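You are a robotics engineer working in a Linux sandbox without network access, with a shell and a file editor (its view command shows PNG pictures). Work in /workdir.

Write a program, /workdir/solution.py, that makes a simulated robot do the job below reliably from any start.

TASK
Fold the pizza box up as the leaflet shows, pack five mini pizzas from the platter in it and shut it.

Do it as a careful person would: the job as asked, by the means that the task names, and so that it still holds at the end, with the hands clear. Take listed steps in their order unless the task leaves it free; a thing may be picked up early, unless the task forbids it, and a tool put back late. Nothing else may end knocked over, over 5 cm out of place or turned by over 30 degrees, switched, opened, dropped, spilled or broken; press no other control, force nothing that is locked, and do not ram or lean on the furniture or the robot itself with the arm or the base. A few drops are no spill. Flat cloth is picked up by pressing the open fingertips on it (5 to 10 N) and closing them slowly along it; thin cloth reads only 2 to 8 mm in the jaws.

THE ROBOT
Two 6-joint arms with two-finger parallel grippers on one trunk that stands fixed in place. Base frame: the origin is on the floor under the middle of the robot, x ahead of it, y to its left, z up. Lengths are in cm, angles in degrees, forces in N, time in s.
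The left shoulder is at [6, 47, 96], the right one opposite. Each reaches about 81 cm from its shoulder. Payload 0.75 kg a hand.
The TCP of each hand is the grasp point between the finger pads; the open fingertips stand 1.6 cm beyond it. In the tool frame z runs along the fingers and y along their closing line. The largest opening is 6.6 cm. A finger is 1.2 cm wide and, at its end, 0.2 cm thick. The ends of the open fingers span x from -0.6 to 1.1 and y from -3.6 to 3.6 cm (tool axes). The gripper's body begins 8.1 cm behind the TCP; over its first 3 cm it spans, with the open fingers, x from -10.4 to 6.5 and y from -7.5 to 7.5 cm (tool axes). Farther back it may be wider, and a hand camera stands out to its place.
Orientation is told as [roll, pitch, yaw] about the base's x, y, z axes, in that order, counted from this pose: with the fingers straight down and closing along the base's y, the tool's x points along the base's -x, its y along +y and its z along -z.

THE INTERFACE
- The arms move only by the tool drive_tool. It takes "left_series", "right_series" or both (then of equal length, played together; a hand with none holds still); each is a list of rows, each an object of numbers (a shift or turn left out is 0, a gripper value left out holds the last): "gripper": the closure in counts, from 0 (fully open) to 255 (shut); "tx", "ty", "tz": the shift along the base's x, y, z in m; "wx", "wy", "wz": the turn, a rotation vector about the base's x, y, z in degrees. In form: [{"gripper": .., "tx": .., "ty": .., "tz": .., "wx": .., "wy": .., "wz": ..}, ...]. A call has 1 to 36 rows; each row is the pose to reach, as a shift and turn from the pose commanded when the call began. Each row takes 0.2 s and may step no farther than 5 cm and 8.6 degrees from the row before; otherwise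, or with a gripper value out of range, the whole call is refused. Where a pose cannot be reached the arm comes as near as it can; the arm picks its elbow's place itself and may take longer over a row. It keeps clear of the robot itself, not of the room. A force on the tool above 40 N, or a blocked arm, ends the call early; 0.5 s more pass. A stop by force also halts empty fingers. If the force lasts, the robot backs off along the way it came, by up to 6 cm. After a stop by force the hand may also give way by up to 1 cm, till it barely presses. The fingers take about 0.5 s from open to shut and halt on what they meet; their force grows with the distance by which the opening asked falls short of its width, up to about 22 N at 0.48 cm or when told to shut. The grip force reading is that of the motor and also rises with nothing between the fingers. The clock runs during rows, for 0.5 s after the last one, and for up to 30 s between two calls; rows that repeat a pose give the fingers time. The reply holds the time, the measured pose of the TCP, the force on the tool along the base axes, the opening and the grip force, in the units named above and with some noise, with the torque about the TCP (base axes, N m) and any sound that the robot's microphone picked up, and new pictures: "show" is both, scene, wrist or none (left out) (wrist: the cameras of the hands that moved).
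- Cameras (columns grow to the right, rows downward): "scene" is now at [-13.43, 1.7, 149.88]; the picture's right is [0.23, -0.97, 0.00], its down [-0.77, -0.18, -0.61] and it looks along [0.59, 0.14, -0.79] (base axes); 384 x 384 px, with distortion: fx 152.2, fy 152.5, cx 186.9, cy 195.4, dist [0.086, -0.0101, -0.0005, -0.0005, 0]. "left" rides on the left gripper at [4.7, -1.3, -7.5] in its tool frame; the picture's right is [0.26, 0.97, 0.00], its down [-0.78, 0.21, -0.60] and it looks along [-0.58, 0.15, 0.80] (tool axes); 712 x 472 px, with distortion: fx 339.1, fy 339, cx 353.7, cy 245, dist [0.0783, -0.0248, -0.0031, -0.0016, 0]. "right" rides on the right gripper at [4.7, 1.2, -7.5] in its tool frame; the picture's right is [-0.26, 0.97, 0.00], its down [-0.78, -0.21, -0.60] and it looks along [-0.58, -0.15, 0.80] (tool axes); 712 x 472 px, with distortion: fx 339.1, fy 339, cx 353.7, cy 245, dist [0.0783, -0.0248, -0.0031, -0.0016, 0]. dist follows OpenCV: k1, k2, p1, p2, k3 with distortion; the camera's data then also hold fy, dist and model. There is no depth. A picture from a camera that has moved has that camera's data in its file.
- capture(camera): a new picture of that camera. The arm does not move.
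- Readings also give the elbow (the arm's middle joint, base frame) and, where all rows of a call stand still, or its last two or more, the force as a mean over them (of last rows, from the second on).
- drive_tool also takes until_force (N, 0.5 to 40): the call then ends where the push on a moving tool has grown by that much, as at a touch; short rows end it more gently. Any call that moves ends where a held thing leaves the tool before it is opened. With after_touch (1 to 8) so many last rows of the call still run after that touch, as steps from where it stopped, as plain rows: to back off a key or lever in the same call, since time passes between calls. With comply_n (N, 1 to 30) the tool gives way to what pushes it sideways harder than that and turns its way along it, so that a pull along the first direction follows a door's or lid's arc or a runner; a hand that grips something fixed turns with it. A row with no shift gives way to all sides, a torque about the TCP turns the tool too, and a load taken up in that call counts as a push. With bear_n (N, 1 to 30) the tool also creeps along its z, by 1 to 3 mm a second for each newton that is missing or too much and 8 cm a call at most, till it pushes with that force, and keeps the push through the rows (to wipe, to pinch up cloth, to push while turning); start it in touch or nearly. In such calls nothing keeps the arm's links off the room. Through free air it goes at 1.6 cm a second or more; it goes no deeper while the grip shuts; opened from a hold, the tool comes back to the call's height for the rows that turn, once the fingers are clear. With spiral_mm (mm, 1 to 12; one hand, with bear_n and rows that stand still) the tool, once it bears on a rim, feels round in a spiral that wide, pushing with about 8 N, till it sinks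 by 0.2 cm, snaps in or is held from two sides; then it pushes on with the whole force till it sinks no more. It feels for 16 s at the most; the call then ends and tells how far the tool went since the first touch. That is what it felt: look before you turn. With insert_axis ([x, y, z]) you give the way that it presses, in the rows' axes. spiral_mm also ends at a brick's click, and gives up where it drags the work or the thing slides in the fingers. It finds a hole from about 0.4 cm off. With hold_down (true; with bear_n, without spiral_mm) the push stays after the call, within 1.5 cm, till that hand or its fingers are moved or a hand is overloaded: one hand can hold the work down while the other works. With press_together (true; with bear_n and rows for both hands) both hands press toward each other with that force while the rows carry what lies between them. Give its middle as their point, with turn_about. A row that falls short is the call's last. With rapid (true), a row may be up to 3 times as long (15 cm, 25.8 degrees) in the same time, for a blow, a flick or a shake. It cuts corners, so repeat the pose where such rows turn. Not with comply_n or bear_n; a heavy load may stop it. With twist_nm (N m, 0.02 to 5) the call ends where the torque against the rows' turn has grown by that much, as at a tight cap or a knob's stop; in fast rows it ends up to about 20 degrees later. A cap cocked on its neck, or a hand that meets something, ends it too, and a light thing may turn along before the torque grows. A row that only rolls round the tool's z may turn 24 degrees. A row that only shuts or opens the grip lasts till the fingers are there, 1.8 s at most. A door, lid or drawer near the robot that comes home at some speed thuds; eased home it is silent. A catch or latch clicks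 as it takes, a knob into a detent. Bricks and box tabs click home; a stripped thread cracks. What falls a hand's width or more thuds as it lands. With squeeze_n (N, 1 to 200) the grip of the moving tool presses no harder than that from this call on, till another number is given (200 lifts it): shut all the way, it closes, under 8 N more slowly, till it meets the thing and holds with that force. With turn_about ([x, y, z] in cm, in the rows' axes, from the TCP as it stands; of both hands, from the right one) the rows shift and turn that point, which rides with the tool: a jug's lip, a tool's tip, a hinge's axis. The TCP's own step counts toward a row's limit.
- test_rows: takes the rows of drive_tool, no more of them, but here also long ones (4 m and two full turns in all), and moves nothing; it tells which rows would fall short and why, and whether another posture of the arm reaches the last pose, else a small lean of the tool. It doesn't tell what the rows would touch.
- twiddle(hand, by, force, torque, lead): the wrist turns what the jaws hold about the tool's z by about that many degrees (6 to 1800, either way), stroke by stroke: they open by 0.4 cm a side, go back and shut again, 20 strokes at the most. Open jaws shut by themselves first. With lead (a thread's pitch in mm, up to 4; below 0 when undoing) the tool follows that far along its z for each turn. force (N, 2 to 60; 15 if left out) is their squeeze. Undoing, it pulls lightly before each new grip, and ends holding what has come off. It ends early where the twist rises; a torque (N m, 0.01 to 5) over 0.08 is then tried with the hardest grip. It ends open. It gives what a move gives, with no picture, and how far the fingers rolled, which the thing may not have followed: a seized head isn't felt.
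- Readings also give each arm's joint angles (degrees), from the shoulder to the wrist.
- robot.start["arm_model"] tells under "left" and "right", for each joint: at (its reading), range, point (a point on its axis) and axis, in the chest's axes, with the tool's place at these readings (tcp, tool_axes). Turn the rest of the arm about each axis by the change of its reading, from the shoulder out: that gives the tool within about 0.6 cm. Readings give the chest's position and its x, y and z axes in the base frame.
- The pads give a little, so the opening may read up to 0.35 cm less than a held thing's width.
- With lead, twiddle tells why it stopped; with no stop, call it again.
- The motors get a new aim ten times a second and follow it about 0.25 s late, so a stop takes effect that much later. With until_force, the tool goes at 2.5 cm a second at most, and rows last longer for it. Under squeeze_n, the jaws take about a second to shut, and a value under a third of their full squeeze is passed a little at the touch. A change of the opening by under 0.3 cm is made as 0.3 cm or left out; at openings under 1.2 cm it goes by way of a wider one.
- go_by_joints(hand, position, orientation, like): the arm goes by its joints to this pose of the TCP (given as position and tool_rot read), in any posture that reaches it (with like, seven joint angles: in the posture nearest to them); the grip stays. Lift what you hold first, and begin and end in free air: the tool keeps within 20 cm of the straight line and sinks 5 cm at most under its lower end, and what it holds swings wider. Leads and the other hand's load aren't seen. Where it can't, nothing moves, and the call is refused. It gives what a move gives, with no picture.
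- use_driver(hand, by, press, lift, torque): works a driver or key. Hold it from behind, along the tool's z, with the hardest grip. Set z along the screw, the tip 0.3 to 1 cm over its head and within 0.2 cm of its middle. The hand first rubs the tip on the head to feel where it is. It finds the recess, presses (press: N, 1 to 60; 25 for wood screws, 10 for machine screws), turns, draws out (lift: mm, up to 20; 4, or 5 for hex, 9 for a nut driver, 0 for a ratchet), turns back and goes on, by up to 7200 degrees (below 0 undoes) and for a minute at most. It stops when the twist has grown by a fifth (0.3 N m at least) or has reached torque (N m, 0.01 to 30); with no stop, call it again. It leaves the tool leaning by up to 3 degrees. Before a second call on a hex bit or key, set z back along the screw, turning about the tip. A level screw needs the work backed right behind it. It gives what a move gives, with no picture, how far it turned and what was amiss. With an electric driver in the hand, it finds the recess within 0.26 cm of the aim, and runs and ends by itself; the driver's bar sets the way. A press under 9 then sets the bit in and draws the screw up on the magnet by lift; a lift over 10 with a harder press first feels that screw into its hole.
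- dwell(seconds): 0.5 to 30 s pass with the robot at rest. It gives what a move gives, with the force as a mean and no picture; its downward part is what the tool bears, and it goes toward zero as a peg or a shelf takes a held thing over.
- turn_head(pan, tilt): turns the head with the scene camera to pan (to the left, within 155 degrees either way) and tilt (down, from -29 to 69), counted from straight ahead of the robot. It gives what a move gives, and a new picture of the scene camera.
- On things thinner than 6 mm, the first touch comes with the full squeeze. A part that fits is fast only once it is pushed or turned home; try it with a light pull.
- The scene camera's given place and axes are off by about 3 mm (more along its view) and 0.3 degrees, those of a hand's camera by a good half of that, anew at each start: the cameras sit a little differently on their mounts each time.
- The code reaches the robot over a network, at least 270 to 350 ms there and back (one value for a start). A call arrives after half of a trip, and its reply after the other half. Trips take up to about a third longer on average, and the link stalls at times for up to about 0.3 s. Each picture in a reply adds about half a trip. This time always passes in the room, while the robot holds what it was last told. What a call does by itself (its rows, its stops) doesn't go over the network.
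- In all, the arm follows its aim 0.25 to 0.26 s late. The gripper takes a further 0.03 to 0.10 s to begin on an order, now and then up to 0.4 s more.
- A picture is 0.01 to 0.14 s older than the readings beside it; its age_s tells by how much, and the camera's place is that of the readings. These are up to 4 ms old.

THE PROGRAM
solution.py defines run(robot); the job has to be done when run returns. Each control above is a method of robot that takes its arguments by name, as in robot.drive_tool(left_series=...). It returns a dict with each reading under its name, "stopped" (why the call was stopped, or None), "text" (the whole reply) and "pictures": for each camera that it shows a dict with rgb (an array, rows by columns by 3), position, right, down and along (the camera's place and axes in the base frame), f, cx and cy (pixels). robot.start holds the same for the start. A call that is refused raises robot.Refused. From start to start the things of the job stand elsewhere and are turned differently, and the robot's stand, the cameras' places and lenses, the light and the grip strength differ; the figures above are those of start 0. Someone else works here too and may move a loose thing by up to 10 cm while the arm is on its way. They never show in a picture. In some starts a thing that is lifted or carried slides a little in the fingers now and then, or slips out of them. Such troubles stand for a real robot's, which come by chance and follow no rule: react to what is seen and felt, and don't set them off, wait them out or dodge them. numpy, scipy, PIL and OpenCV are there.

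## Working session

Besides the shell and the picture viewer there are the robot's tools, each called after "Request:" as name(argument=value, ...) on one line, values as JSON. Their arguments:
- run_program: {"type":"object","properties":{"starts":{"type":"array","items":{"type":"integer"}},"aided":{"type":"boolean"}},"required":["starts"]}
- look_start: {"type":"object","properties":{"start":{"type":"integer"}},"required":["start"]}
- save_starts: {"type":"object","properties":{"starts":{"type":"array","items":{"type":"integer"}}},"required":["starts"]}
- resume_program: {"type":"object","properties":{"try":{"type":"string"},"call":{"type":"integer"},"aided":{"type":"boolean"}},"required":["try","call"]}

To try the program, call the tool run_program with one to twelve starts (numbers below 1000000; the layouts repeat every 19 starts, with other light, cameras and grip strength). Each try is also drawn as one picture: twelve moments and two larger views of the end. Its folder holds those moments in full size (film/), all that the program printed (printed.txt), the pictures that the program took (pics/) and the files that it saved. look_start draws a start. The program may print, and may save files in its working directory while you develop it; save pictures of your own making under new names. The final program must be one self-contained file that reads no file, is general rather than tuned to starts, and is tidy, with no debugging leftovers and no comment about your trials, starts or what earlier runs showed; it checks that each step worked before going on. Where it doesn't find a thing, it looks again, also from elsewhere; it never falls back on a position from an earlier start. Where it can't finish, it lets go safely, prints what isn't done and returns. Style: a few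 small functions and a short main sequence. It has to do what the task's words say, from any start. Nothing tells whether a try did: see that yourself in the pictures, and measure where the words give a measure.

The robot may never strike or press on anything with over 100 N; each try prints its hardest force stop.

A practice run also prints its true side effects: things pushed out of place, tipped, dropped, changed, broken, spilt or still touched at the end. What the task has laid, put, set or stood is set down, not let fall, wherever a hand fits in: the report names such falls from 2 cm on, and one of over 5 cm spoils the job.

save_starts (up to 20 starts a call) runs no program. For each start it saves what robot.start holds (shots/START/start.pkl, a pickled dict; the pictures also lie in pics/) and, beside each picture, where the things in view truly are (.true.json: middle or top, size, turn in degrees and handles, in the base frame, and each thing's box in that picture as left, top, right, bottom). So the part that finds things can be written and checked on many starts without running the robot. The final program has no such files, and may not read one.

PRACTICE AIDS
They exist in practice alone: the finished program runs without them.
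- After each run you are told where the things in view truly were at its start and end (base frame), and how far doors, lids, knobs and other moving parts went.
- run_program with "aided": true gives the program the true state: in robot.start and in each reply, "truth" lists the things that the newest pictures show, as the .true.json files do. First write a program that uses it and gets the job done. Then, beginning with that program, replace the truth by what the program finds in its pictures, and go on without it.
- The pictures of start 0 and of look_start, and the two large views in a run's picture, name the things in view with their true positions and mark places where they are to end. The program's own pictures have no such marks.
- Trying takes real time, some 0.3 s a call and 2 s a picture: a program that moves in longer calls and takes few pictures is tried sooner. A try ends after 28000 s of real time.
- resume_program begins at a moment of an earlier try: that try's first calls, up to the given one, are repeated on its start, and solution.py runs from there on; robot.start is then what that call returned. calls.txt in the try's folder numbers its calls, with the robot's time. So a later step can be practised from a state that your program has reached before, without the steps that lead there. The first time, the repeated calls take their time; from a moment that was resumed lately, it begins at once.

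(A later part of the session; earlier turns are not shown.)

Request:
resume_program(try="022_start12", call=82, aided=true)

```text
start 12: the program ran to its end; ended at 288 s after 23 calls; force stops 0; side effects: none; picture: runs/024_start12/film.png
truly, at the start (base frame, cm): pizza box middle [40.1, 6.6, 74.1], turned -1.0 degrees; mini pizza middle [35.9, -25.5, 76.0], turned -84.0 degrees; pizza box inside top [40.1, 6.8, 74.3], turned -1.0 degrees; mini pizza middle [43.7, -29.0, 76.0], turned 136.0 degrees; mini pizza middle [28.6, -31.5, 76.0], turned -14.0 degrees; mini pizza middle [44.2, -38.4, 76.0], turned 66.0 degrees; mini pizza middle [36.4, -35.0, 76.0], turned -154.0 degrees; pizza box left front ear middle [27.9, -5.9, 74.1], turned to -0.0 degrees (shut 90.0, open 0.0); pizza box left side middle [28.1, 6.8, 74.1], turned to 0.0 degrees (shut 90.0, open 0.0); pizza box front wall middle [39.9, -6.0, 74.1], turned to -0.0 degrees (shut 90.0, open 0.0); pizza box wall top middle [39.9, -8.7, 74.1], turned to -0.0 degrees (shut 90.0, open 0.0); pizza box inner wall middle [39.9, -11.4, 74.1], turned to 0.0 degrees (shut 90.0, open 0.0); pizza box left back ear middle [28.3, 19.3, 74.1], turned to 0.0 degrees (shut 90.0, open 0.0); pizza box right front ear middle [52.0, -6.3, 74.1], turned to -0.0 degrees (shut 90.0, open 0.0); pizza box back wall middle [40.3, 19.2, 74.1], turned to -0.0 degrees (shut 90.0, open 0.0); pizza box right side middle [52.2, 6.4, 74.1], turned to 0.0 degrees (shut 90.0, open 0.0)
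truly, at the end (base frame, cm): pizza box middle [40.5, 6.6, 74.2], turned 1.0 degrees; mini pizza middle [35.9, -25.5, 76.0], turned -84.0 degrees; pizza box inside top [40.5, 6.8, 74.3], turned 1.0 degrees; mini pizza middle [43.7, -29.0, 76.0], turned 136.0 degrees; mini pizza middle [28.6, -31.5, 76.0], turned -14.0 degrees; mini pizza middle [44.2, -38.4, 76.0], turned 66.0 degrees; mini pizza middle [36.4, -35.0, 76.0], turned -154.0 degrees; pizza box wall top middle [40.6, -6.4, 78.3], turned to 49.8 degrees (shut 90.0, open 0.0); pizza box inner wall middle [40.6, -4.1, 79.4], turned to 57.4 degrees (shut 90.0, open 0.0); pizza box right back ear middle [47.8, 17.3, 76.9], turned to 74.5 degrees (shut 90.0, open 0.0); pizza box left back ear middle [33.0, 16.6, 77.0], turned to 84.2 degrees (shut 90.0, open 0.0); pizza box back wall middle [40.3, 19.2, 74.2], turned to -0.1 degrees (shut 90.0, open 0.0); pizza box front wall middle [40.6, -5.0, 76.1], turned to 52.0 degrees (shut 90.0, open 0.0); pizza box left front ear middle [33.4, -3.8, 77.0], turned to 80.2 degrees (shut 90.0, open 0.0); pizza box right front ear middle [47.8, -3.6, 77.0], turned to 80.4 degrees (shut 90.0, open 0.0); pizza box lid middle [40.2, 31.3, 74.1], turned to 0.0 degrees (shut 90.0, open 0.0)
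truly, parts that move: pizza box left front ear turns from 90 (shut) to 0 (open) degrees: -0 at the start, -0 to 90.1 on the way, 80.2 at the end; pizza box left side turns from 90 (shut) to 0 (open) degrees: 0 at the start, 0 to 92 on the way, 80.6 at the end; pizza box front wall turns from 90 (shut) to 0 (open) degrees: -0 at the start, -0 to 90.5 on the way, 52 at the end; pizza box wall top turns from 90 (shut) to 0 (open) degrees: -0 at the start, -0 to 98.2 on the way, 49.8 at the end; pizza box inner wall turns from 90 (shut) to 0 (open) degrees: 0 at the start, 0 to 112.4 on the way, 57.4 at the end; pizza box left back ear turns from 90 (shut) to 0 (open) degrees: 0 at the start, 0 to 84.2 on the way, 84.2 at the end; pizza box right front ear turns from 90 (shut) to 0 (open) degrees: -0 at the start, -0 to 80.4 on the way, 80.4 at the end; pizza box back wall turns from 90 (shut) to 0 (open) degrees: -0 at the start, -0.4 to 0.8 on the way, -0.1 at the end
de-:92 top:84
8 tuck 2.0 -6 0.0 | r [ 0.42 -9.11  1.93] e[ 0.42 -0.25  0.11] F[ 9 11 -3] w0.9/23| box [ 0.  -0.4  0.1] -1 t0 bear+:74 fear-:90 front:90 inner:111 side+:90 side-:92 top:69
9 tuck 2.0 0 0.0 | r [ 0.07 -9.35  1.95] e[ 0.07 -0.07 -0.05] F[ 8 10 -3] w0.8/23| box [-0.1 -0.6  0.2] -2 t0 bear+:74 fear-:90 front:90 inner:112 side+:89 side-:92 top:68
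10 tuck 2.0 5 0.0 | r [-0.   -9.32  1.98] e[-0.   -0.04 -0.11] F[ 8  9 -3] w0.9/24| box [-0.2 -0.7  0.2] -2 t0 bear+:74 fear-:90 front:90 inner:112 side+:89 side-:92 top:68
11 tuck 2.0 10 0.0 | r [-0.03 -9.32  2.01] e[-0.03 -0.04 -0.17] F[ 6  9 -1] w1.1/23| box [-0.2 -0.7  0.2] -2 t0 bear+:74 fear-:90 front:90 inner:112 side+:89 side-:92 top:66
12 tuck 2.0 15 0.0 | r [-0.03 -9.1   2.17] e[-0.03 -0.01 -0.16] F[ 6  9 -4] w1.3/23| box [-0.2 -0.7  0.2] -2 t0 bear+:74 fear-:90 front:90 inner:111 side+:89 side-:92 top:62
13 tuck 2.0 5 0.0 | r [ 0.18 -9.16  1.95] e[ 0.18 -0.19 -0.16] F[-6 -8  5] w1.0/23| box [ 0.  -0.6  0.2] -2 t0 bear+:74 fear-:90 front:90 inner:108 side+:89 side-:92 top:70
14 tuck 2.0 0 0.0 | r [ 0.22 -9.21  1.85] e[ 0.22 -0.05 -0.15] F[-6 -9  4] w0.9/23| box [ 0.  -0.6  0.2] -2 t0 bear+:74 fear-:90 front:90 inner:108 side+:89 side-:92 top:70
15 tuck 2.0 -6 0.0 | r [ 0.13 -9.4   1.81] e[ 0.13  0.13 -0.08] F[-6 -7  4] w0.9/23| box [-0.1 -0.7  0.2] -2 t0 bear+:74 fear-:90 front:90 inner:109 side+:88 side-:92 top:71
16 tuck 2.0 -12 0.0 | r [ 0.09 -9.31  1.76] e[0.09 0.39 0.02] F[-5 -7  3] w1.1/23| box [-0.1 -0.7  0.2] -2 t0 bear+:74 fear-:90 front:90 inner:109 side+:88 side-:92 top:71
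17 tuck 2.0 0 0.0 | r [ 0.05 -9.41  1.75] e[ 0.05 -0.21 -0.25] F[ 7  8 -3] w0.8/24| box [-0.1 -0.7  0.2] -2 t0 bear+:74 fear-:90 front:90 inner:111 side+:88 side-:92 top:69
18 tuck 1.9 0 3.0 | r [-0.05 -7.32  1.47] e[-0.05 -0.14 -0.43] F[-4 -8  1] w3.0/4| box [-0.1 -0.7  0.2] -2 t0 bear+:74 fear-:90 front:88 inner:87 side+:88 side-:92 top:66
19 tuck 8.0 0 3.0 | r [-0.03 -7.32  7.88] e[-0.03 -0.05 -0.12] F[ 2  2 -5] w2.9/0| box [ 0.1 -0.6  0.3] -1 t1 back:1 bear+:74 fear-:90 front:53 inner:58 side+:82 side-:92 top:50
20 ungrasp | l [-7.88  4.82  7.61] e[-0.11  0.2  -0.27] F[ 1  0 -4] w5.0/0| box [ 0.1 -0.6  0.2] -1 t0 bear+:74 fear-:80 front:52 inner:57 side+:80 side-:81 top:50
23 away | l [ 0.17 14.04 13.94] e[ 0.17  0.04 -0.06] F[ 1 -1 -4] w6.6/0| r [ -3.38 -19.31  14.11] e[-0.04  0.01  0.11] F[ 7  5 -1] w6.5/0| box [ 0.1 -0.6  0.2] -1 t0 bear+:74 bear-:84 fear+:80 fear-:80 front:52 inner:57 top:50
MARK rolled 23
```

```bash
cd /workdir; ls; ls dev; ls runs
```

```text
dev
pics
runs
shots
solution.py
start0
tmp
an1.py
an2.py
an3.py
an4.py
an5.py
an6.py
an7.py
arm.py
body.py
box.py
build.sh
cam.py
devlib.py
exp1.py
exp10.py
exp11.py
exp12.py
exp13.py
exp14.py
exp15.py
exp2.py
exp3.py
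exp4.py
exp5.py
exp6.py
exp7.py
exp8.py
exp9.py
geo0.py
kin.py
logrobot.py
mont.py
prim.py
rd.py
rect0.py
track.py
002_start1
003_start12
004_start12
005_start12
005_start15
006_start15
007_start15
008_start15
009_start15
010_start12
011_start12
012_start12
013_start12
014_start12
015_start12
016_start12
017_start12
018_start12
019_start12
020_start12
021_start12
022_start12
023_start12
024_start12
```

```bash
cd /workdir/dev; cat kin.py body.py box.py track.py
```

```text
import numpy as np
from scipy.spatial.transform import Rotation as Rot
SIGN = {'left': -1.0, 'right': 1.0}
R0 = np.diag([-1.0, 1.0, -1.0])
UPPER, BEND, FORE, HAND = 30.594, np.radians(11.31), 30.0, 19.97
LIM = np.radians([[-175, 175], [-104, 70], [2, 178], [-175, 175], [-105, 126], [-175, 175]])
def rz(a): c, s = np.cos(a), np.sin(a); return np.array([[c, -s, 0], [s, c, 0], [0, 0, 1.0]])
def ry(a): c, s = np.cos(a), np.sin(a); return np.array([[c, 0, s], [0, 1.0, 0], [-s, 0, c]])
def rx(a): c, s = np.cos(a), np.sin(a); return np.array([[1.0, 0, 0], [0, c, -s], [0, s, c]])
def rot_of(rpy): return Rot.from_euler('xyz', rpy, degrees=True).as_matrix() @ R0
def rpy_of(R): return Rot.from_matrix(R @ R0).as_euler('xyz', degrees=True)
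def rotvec(R): return Rot.from_matrix(R).as_rotvec()
def expm(w): return Rot.from_rotvec(w).as_matrix()
def shoulder(h): return np.array([6.0, -47.0 * SIGN[h], 96.0])
def chain(h, q):
    s = SIGN[h]; S = shoulder(h)
    A = rz(s * q[0]); E = S + A @ ry(q[1] + BEND)[:, 2] * UPPER
    B = A @ ry(q[1] + q[2]); W = E + B[:, 2] * FORE
    C = B @ rz(s * q[3]); R = C @ ry(q[4]) @ rz(s * q[5])
    axes = np.array([[0, 0, s], A[:, 1], A[:, 1], s * B[:, 2], C[:, 1], s * R[:, 2]])
    return W + R[:, 2] * HAND, R, axes, np.array([S, S, E, W, W, W])
def fk(h, q): return chain(h, q)[:2]
def jac(h, q):
    p, R, ax, pt = chain(h, q)
    return np.vstack([np.cross(ax, p - pt).T, ax.T])
def ik(h, p, R, near=None):
    s = SIGN[h]; w = p - R[:, 2] * HAND - shoulder(h)
    d = np.linalg.norm(w)
    if d > UPPER + FORE - 0.05: return None
    az = np.arctan2(w[1], w[0])
    el = np.arccos(np.clip((d * d - UPPER ** 2 - FORE ** 2) / (2 * UPPER * FORE), -1, 1))
    up = np.arctan2(np.hypot(w[0], w[1]), w[2]) - np.arctan2(FORE * np.sin(el), UPPER + FORE * np.cos(el))
    M = (rz(az) @ ry(up + el)).T @ R
    b = np.arccos(np.clip(M[2, 2], -1, 1)); a = np.arctan2(M[1, 2], M[0, 2]); c = np.arctan2(M[2, 1], -M[2, 0])
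    wrap = lambda x: (x + np.pi) % (2 * np.pi) - np.pi
    sols = [np.array([s * az, up - BEND, el + BEND, s * wrap(a + k), b * sg, s * wrap(c + k)]) for k, sg in ((0, 1), (np.pi, -1))]
    if near is None: return sols[0]
    return min(sols, key=lambda q: np.abs(q - near).sum())
def inlim(q, m=0.0): return q is not None and np.all(q > LIM[:, 0] + m) and np.all(q < LIM[:, 1] - m)
def joints(r, h): return np.radians(np.delete(r[h + '_joint angles'], 2))
def readpose(r, h): return np.array(r[h + '_position']), rot_of(r[h + '_tool_rot'])
from kin import *
def hand_balls(h, gap):
    """The hand as balls (x, y, z, radius) in its tool frame."""
    s = SIGN[h]
    B = [(0.3, k * (gap / 2 + y), z, r) for k in (-1, 1) for y, z, r in ((0.15, 1.1, 0.55), (0.4, 0, 0.8), (0.7, -1.6, 1.15), (0.9, -3.6, 1.7), (0.7, -6.0, 2.3))]
    B += [(0, y, -9.5, 2.4) for y in (-5.8, -3, 0, 3, 5.8)] + [(0, 0, z, 3.3) for z in (-12.5, -16, -20)]
    B += [(-8.0, 0, -11.3, 3.0), (-4.5, 0, -12.3, 1.6), (5.2, 1.2 * s, -8.3, 1.5), (3, 1.0 * s, -9.5, 1.3)]
    return np.array(B)
def arm_balls(h, q, gap):
    p, R, _, pt = chain(h, q); B = hand_balls(h, gap)
    fore = pt[3] + (pt[2] - pt[3]) * np.linspace(0.1, 1, 8)[:, None]
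    return np.vstack([np.c_[p + B[:, :3] @ R.T, B[:, 3]], np.c_[fore, np.full(8, 3.0)]])
def apart(A, B):
    return (np.linalg.norm(A[:, None, :3] - B[None, :, :3], axis=2) - A[:, None, 3] - B[None, :, 3]).min()
import numpy as np, cv2
from scipy.spatial.transform import Rotation as Rot
CARD = 0.3
def _both(pts): return [(u, v) for u, v in pts] + [(-u, v) for u, v in pts[::-1]]
PANELS = {
    'base': (None, (0, 0), (0, 0), _both([(9.65, -10.16), (9.65, 10.16)])),
    'front': ('base', (0, -10.16), (0, -1), _both([(9.75, -14.96), (9.75, -10.16)])),
    'top': ('front', (0, -14.96), (0, -1), _both([(9.3, -15.64), (9.3, -14.96)])),
    'inner': ('top', (0, -15.64), (0, -1), _both([(9.2, -20.2), (9.3, -15.64)])),
    'back': ('base', (0, 10.16), (0, 1), _both([(9.65, 10.16), (9.65, 14.96)])),
    'lid': ('back', (0, 14.96), (0, 1), _both([(9.2, 14.96), (9.2, 34.3)])),
    'flap': ('lid', (0, 34.3), (0, 1), _both([(8.75, 34.3), (7.6, 38.4)])),
}
for _s, _k in ((-1, '-'), (1, '+')):
    for _n, _p, _h, _e, _o in (
            ('side', 'base', (9.65, 0), (1, 0), [(9.65, -9.83), (14.45, -9.83), (14.45, 9.83), (9.65, 9.83)]),
            ('fear', 'side' + _k, (0, -9.83), (0, -1), [(9.95, -15.75), (13.1, -15.75), (14.3, -13.95), (14.3, -9.83), (9.95, -9.83)]),
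            ('bear', 'side' + _k, (0, 9.83), (0, 1), [(9.95, 9.83), (14.3, 9.83), (14.3, 13.5), (13.2, 15.35), (9.95, 15.35)]),
            ('wing', 'lid', (9.2, 0), (1, 0), [(9.2, 15.5), (10.4, 15.85), (11.5, 16.8), (12.4, 18.2), (13.15, 20.1), (13.15, 32.3), (9.2, 33.7)])):
        PANELS[_n + _k] = (_p, (_s * _h[0], _h[1]), (_s * _e[0], _e[1]), [(_s * u, v) for u, v in _o[::_s]])
NAMES = list(PANELS)
MARKS = [('base', (s * 3.6, -9.55), (s * 7.0, -9.55), 0.5) for s in (-1, 1)]

def frames(ang):
    out = {'base': (np.eye(3), np.array([0, 0, CARD / 2]))}
    for n, (par, h, e, _) in list(PANELS.items())[1:]:
        a = np.radians(ang.get(n, 0.0)); c, s = np.cos(a), np.sin(a)
        e = np.array([*e, 0.0]); z = np.array([0, 0, 1.0]); h = np.array([*h, 0.0])
        R = np.eye(3) + (c - 1) * (np.outer(e, e) + np.outer(z, z)) + s * (np.outer(z, e) - np.outer(e, z))
        Rp, tp = out[par]
        out[n] = (Rp @ R, tp + Rp @ (h - R @ h))
    return out

def _sides(n):
    o = np.array(PANELS[n][3], float); d = np.roll(o, -1, 0) - o
    return o, d, np.c_[d[:, 1], -d[:, 0]] / np.linalg.norm(d, axis=1, keepdims=True)
SIDES = {n: _sides(n) for n in NAMES}

def cast(F, eye, X):
    """Nearest panel on the rays from eye through X: (index or -1, share of the way to X)."""
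    best, who = np.full(len(X), np.inf), np.full(len(X), -1)
    for i, n in enumerate(NAMES):
        R, t = F[n]; o, _, nor = SIDES[n]
        e = (eye - t) @ R; d = (X - eye) @ R
        s = -e[2] / np.where(np.abs(d[:, 2]) < 1e-9, 1e-9, d[:, 2])
        P = e[:2] + s[:, None] * d[:, :2]
        hit = (s > 0) & (s < best) & ((P @ nor.T - (o * nor).sum(1)).max(1) < 0.17)
        best[hit], who[hit] = s[hit], i
    return who, best

def _samples(step=0.6):
    S = []
    for i, n in enumerate(NAMES):
        for j, (o, d, nor) in enumerate(zip(*SIDES[n])):
            k = max(1, int(round(np.linalg.norm(d) / step)))
            S += [(i, *(o + d * (m + 0.5) / k), *nor, j) for m in range(k)]
    for n, a, b, w in MARKS:
        S += [(NAMES.index(n), *(np.array(a) + (np.array(b) - a) * (m + 0.5) / 8), 0, 1, -1) for m in range(8)]
    return np.array(S)
SAMPLES = _samples()

def project(pic, R, t, X):
    c = (X - t) @ R; z = np.maximum(c[:, 2], 0.5)
    x, y = c[:, 0] / z, c[:, 1] / z; r2 = np.minimum(x * x + y * y, 3.0)
    k1, k2, p1, p2, k3 = pic['dist']; g = 1 + r2 * (k1 + r2 * (k2 + r2 * k3))
    return np.c_[pic['f'] * (x * g + 2 * p1 * x * y + p2 * (r2 + 2 * x * x)) + pic['cx'],
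                 pic['fy'] * (y * g + 2 * p2 * x * y + p1 * (r2 + 2 * y * y)) + pic['cy']]

def place(F, idx, P):
    Rs = np.array([F[n][0] for n in NAMES])[idx]; ts = np.array([F[n][1] for n in NAMES])[idx]
    return np.einsum('nij,nj->ni', Rs, P) + ts

def draw(pic, R, t, ang, scale=1.0):
    im = cv2.resize(pic['rgb'][:, :, ::-1], None, fx=scale, fy=scale, interpolation=cv2.INTER_CUBIC)
    F = frames(ang); S = SAMPLES; idx = S[:, 0].astype(int)
    X = place(F, idx, np.c_[S[:, 1:3], np.zeros(len(S))]); who, s = cast(F, t, X)
    ok = ((1 - s) * np.linalg.norm(X - t, axis=1) < 0.5) & (((X - t) @ R)[:, 2] > 1)
    for u, v in (project(pic, R, t, X[ok]) + 0.5) * scale - 0.5:
        if abs(u) < 5000 and abs(v) < 5000: cv2.circle(im, (int(u * 8), int(v * 8)), 8, (255, 0, 0), -1, cv2.LINE_AA, 3)
    return im
from box import *
def layers(pic):
    rgb = cv2.GaussianBlur(pic['rgb'].astype(np.float32), (0, 0), 0.8)
    tot = rgb.sum(2)
    tan = (rgb[..., 0] - rgb[..., 2]) / (tot + 25)
    return np.dstack([tan, np.log(tot + 25), tot / 3])

def edge_points(pic, R, t, ang):
    F = frames(ang); S = SAMPLES; idx = S[:, 0].astype(int); n = len(S)
    P = np.c_[S[:, 1:3], np.zeros(n)]; N = np.c_[S[:, 3:5], np.zeros(n)]
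    X = place(F, idx, P); out = place(F, idx, P + N) - X; up = place(F, idx, P + [0, 0, 1]) - X
    view = X - t; dist = np.linalg.norm(view, axis=1); view /= dist[:, None]
    across = np.cross(np.cross(up, out), view); across /= np.linalg.norm(across, axis=1, keepdims=True) + 1e-9
    across *= np.where((across * out).sum(1) < 0, -1, 1)[:, None]
    mark = S[:, 5] < 0
    P[:, 2] = CARD / 2 * np.where(mark, -np.sign((up * view).sum(1)), np.sign((across * up).sum(1)))
    X = place(F, idx, P)
    who, s = cast(F, t, X - across * 0.4)
    seen = (who == idx) & (np.abs((up * view).sum(1)) > 0.12)
    beyond, s2 = cast(F, t, X + across * 0.45)
    far, _ = cast(F, t, X + across * 0.9)
    kind = np.where(mark, 2, np.where((beyond < 0) & (far < 0), 0, 1))
    upb = np.array([F[m][0][:, 2] for m in NAMES])[beyond]
    flat = (beyond >= 0) & (np.abs(s2 - 1) * dist < 0.5) & ((upb * up).sum(1) > 0.94)
    kind[flat & ~mark] = 3
    seen &= (kind != 1) | ((beyond >= 0) & ((s2 - 1) * dist > -0.8))
    uv = project(pic, R, t, X); d = project(pic, R, t, X + across * 0.1) - uv
    tang = project(pic, R, t, X + np.cross(up, out) * 0.1) - uv
    nor = np.c_[tang[:, 1], -tang[:, 0]]; nor /= np.linalg.norm(nor, axis=1, keepdims=True) + 1e-9
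    nor *= np.sign((nor * d).sum(1))[:, None]
    h, w = pic['rgb'].shape[:2]
    seen &= (((X - t) @ R)[:, 2] > 2) & (uv[:, 0] > 3) & (uv[:, 0] < w - 4) & (uv[:, 1] > 3) & (uv[:, 1] < h - 4)
    seen &= (((X - t) @ R)[:, 2] > 0.5 * dist)
    return dict(idx=idx[seen], P=P[seen], uv=uv[seen], nor=nor[seen], kind=kind[seen], k=np.flatnonzero(seen),
                px=np.abs((d * nor).sum(1))[seen] * 10)

def match(L, E, reach, dark=45, kinds=(0, 2, 3)):
    off = np.arange(-reach - 8, reach + 9, dtype=np.float32)
    m = (E['uv'][:, None] + E['nor'][:, None] * off[None, :, None]).astype(np.float32)
    prof = cv2.remap(L, m[..., 0], m[..., 1], cv2.INTER_LINEAR, borderValue=(0, 0, 0))
    tan, lum, val = prof[..., 0], prof[..., 1], prof[..., 2]
    c = np.arange(8, len(off) - 8)
    mean = lambda a, lo, hi: sum(a[:, c + k] for k in range(lo, hi + 1)) / (hi - lo + 1)
    lit = np.minimum(mean(val, -7, -4), mean(val, 4, 7)) > dark
    step = (mean(tan, -3, -1) - mean(tan, 1, 3)) / 0.05
    step *= np.clip((mean(tan, -7, -4) - mean(tan, 4, 7)) / 0.07, 0, 1)
    ridge = (np.minimum(mean(lum, -8, -5), mean(lum, 5, 8)) - mean(lum, -2, 2)) / 0.03
    slot = (np.minimum(mean(tan, -8, -6), mean(tan, 6, 8)) - mean(tan, -3, 3)) / 0.02
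    fold = np.abs(mean(lum, -2, -1) - mean(lum, 1, 2)) / 0.05
    kind = E['kind'][:, None]
    score = np.select([kind == 0, kind == 1, kind == 2], [step, fold, slot], ridge) * lit * np.isin(kind, kinds)
    j = np.argmax(np.minimum(score, 4 + 0.2 * score) * (1 - 0.4 * (off[c] / (reach + 1)) ** 2), 1).clip(1, len(c) - 2)
    r = np.arange(len(j)); a, b, d = score[r, j - 1], score[r, j], score[r, j + 1]
    sub = np.clip(0.5 * (a - d) / np.minimum(a - 2 * b + d, -1e-6), -0.5, 0.5)
    return off[c][j] + sub, (b > 1) & (b >= a) & (b >= d), lit[:, len(c) // 2]

def fit(pic, R, t, ang, free=(), reaches=(50, 30, 16, 8, 5, 4), sig=(4.0, 1.5), siga=15.0, dark=45):
    """Camera pose (R, t) in the box frame and the free angles that lay the model on the picture."""
    L = layers(pic); R0_, t0, a0 = R, t, dict(ang); x = np.zeros(6 + len(free))
    prior = np.r_[[np.radians(sig[0])] * 3, [sig[1]] * 3, [siga] * len(free)]
    def state(x):
        return Rot.from_rotvec(x[:3]).as_matrix() @ R0_, t0 + x[3:6], {**a0, **{n: a0.get(n, 0) + x[6 + i] for i, n in enumerate(free)}}
    info = dict(n=0, good=0, rms=9, cov=np.diag(prior ** 2))
    for reach in reaches:
        E = edge_points(pic, *state(x))
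        if len(E['uv']) < 10: break
        d, ok, lit = match(L, E, reach, dark, (0,) if reach > 16 else (0, 1, 2, 3) if reach < 9 else (0, 2))
        if ok.sum() < 10: break
        goal = (E['uv'] + E['nor'] * d[:, None])[ok]; idx, P, nor = E['idx'][ok], E['P'][ok], E['nor'][ok]
        base = np.array([1, 0.6, 1, 0.5])[E['kind'][ok]]
        def res(x):
            R, t, a = state(x)
            return ((project(pic, R, t, place(frames(a), idx, P)) - goal) * nor).sum(1)
        r0, x0 = res(x), x.copy()
        J = np.array([(res(x + e * s * 1e-3) - r0) / (s * 1e-3) for e, s in zip(np.eye(len(x)), prior)]).T
        for sc in (reach, reach / 2, reach / 4, reach / 4, max(reach / 6, 1), max(reach / 6, 1)):
            r = r0 + J @ (x - x0); w = base / (1 + (r / sc) ** 2) ** 2 / (2.5 + reach / 5) ** 2
            H = J.T @ (J * w[:, None]) + np.diag(prior ** -2.0)
            x = x - np.linalg.solve(H, J.T @ (w * r) + x / prior ** 2)
        good = np.abs(r) < 2
        info = dict(n=int((lit & (E['kind'] == 0)).sum()), good=int((good & (E['kind'][ok] == 0)).sum()), rms=float(np.sqrt(np.mean(r[good] ** 2))) if good.any() else 9,
                    cov=np.linalg.inv(H), k=E['k'][ok], r=r / E['px'][ok], kind=E['kind'][ok], goal=goal)
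    return (*state(x), info)
def campose(pic): return np.array([pic['right'], pic['down'], pic['along']]).T, np.array(pic['position'], float)
def ortho(R): U, _, V = np.linalg.svd(R); return U @ V
```

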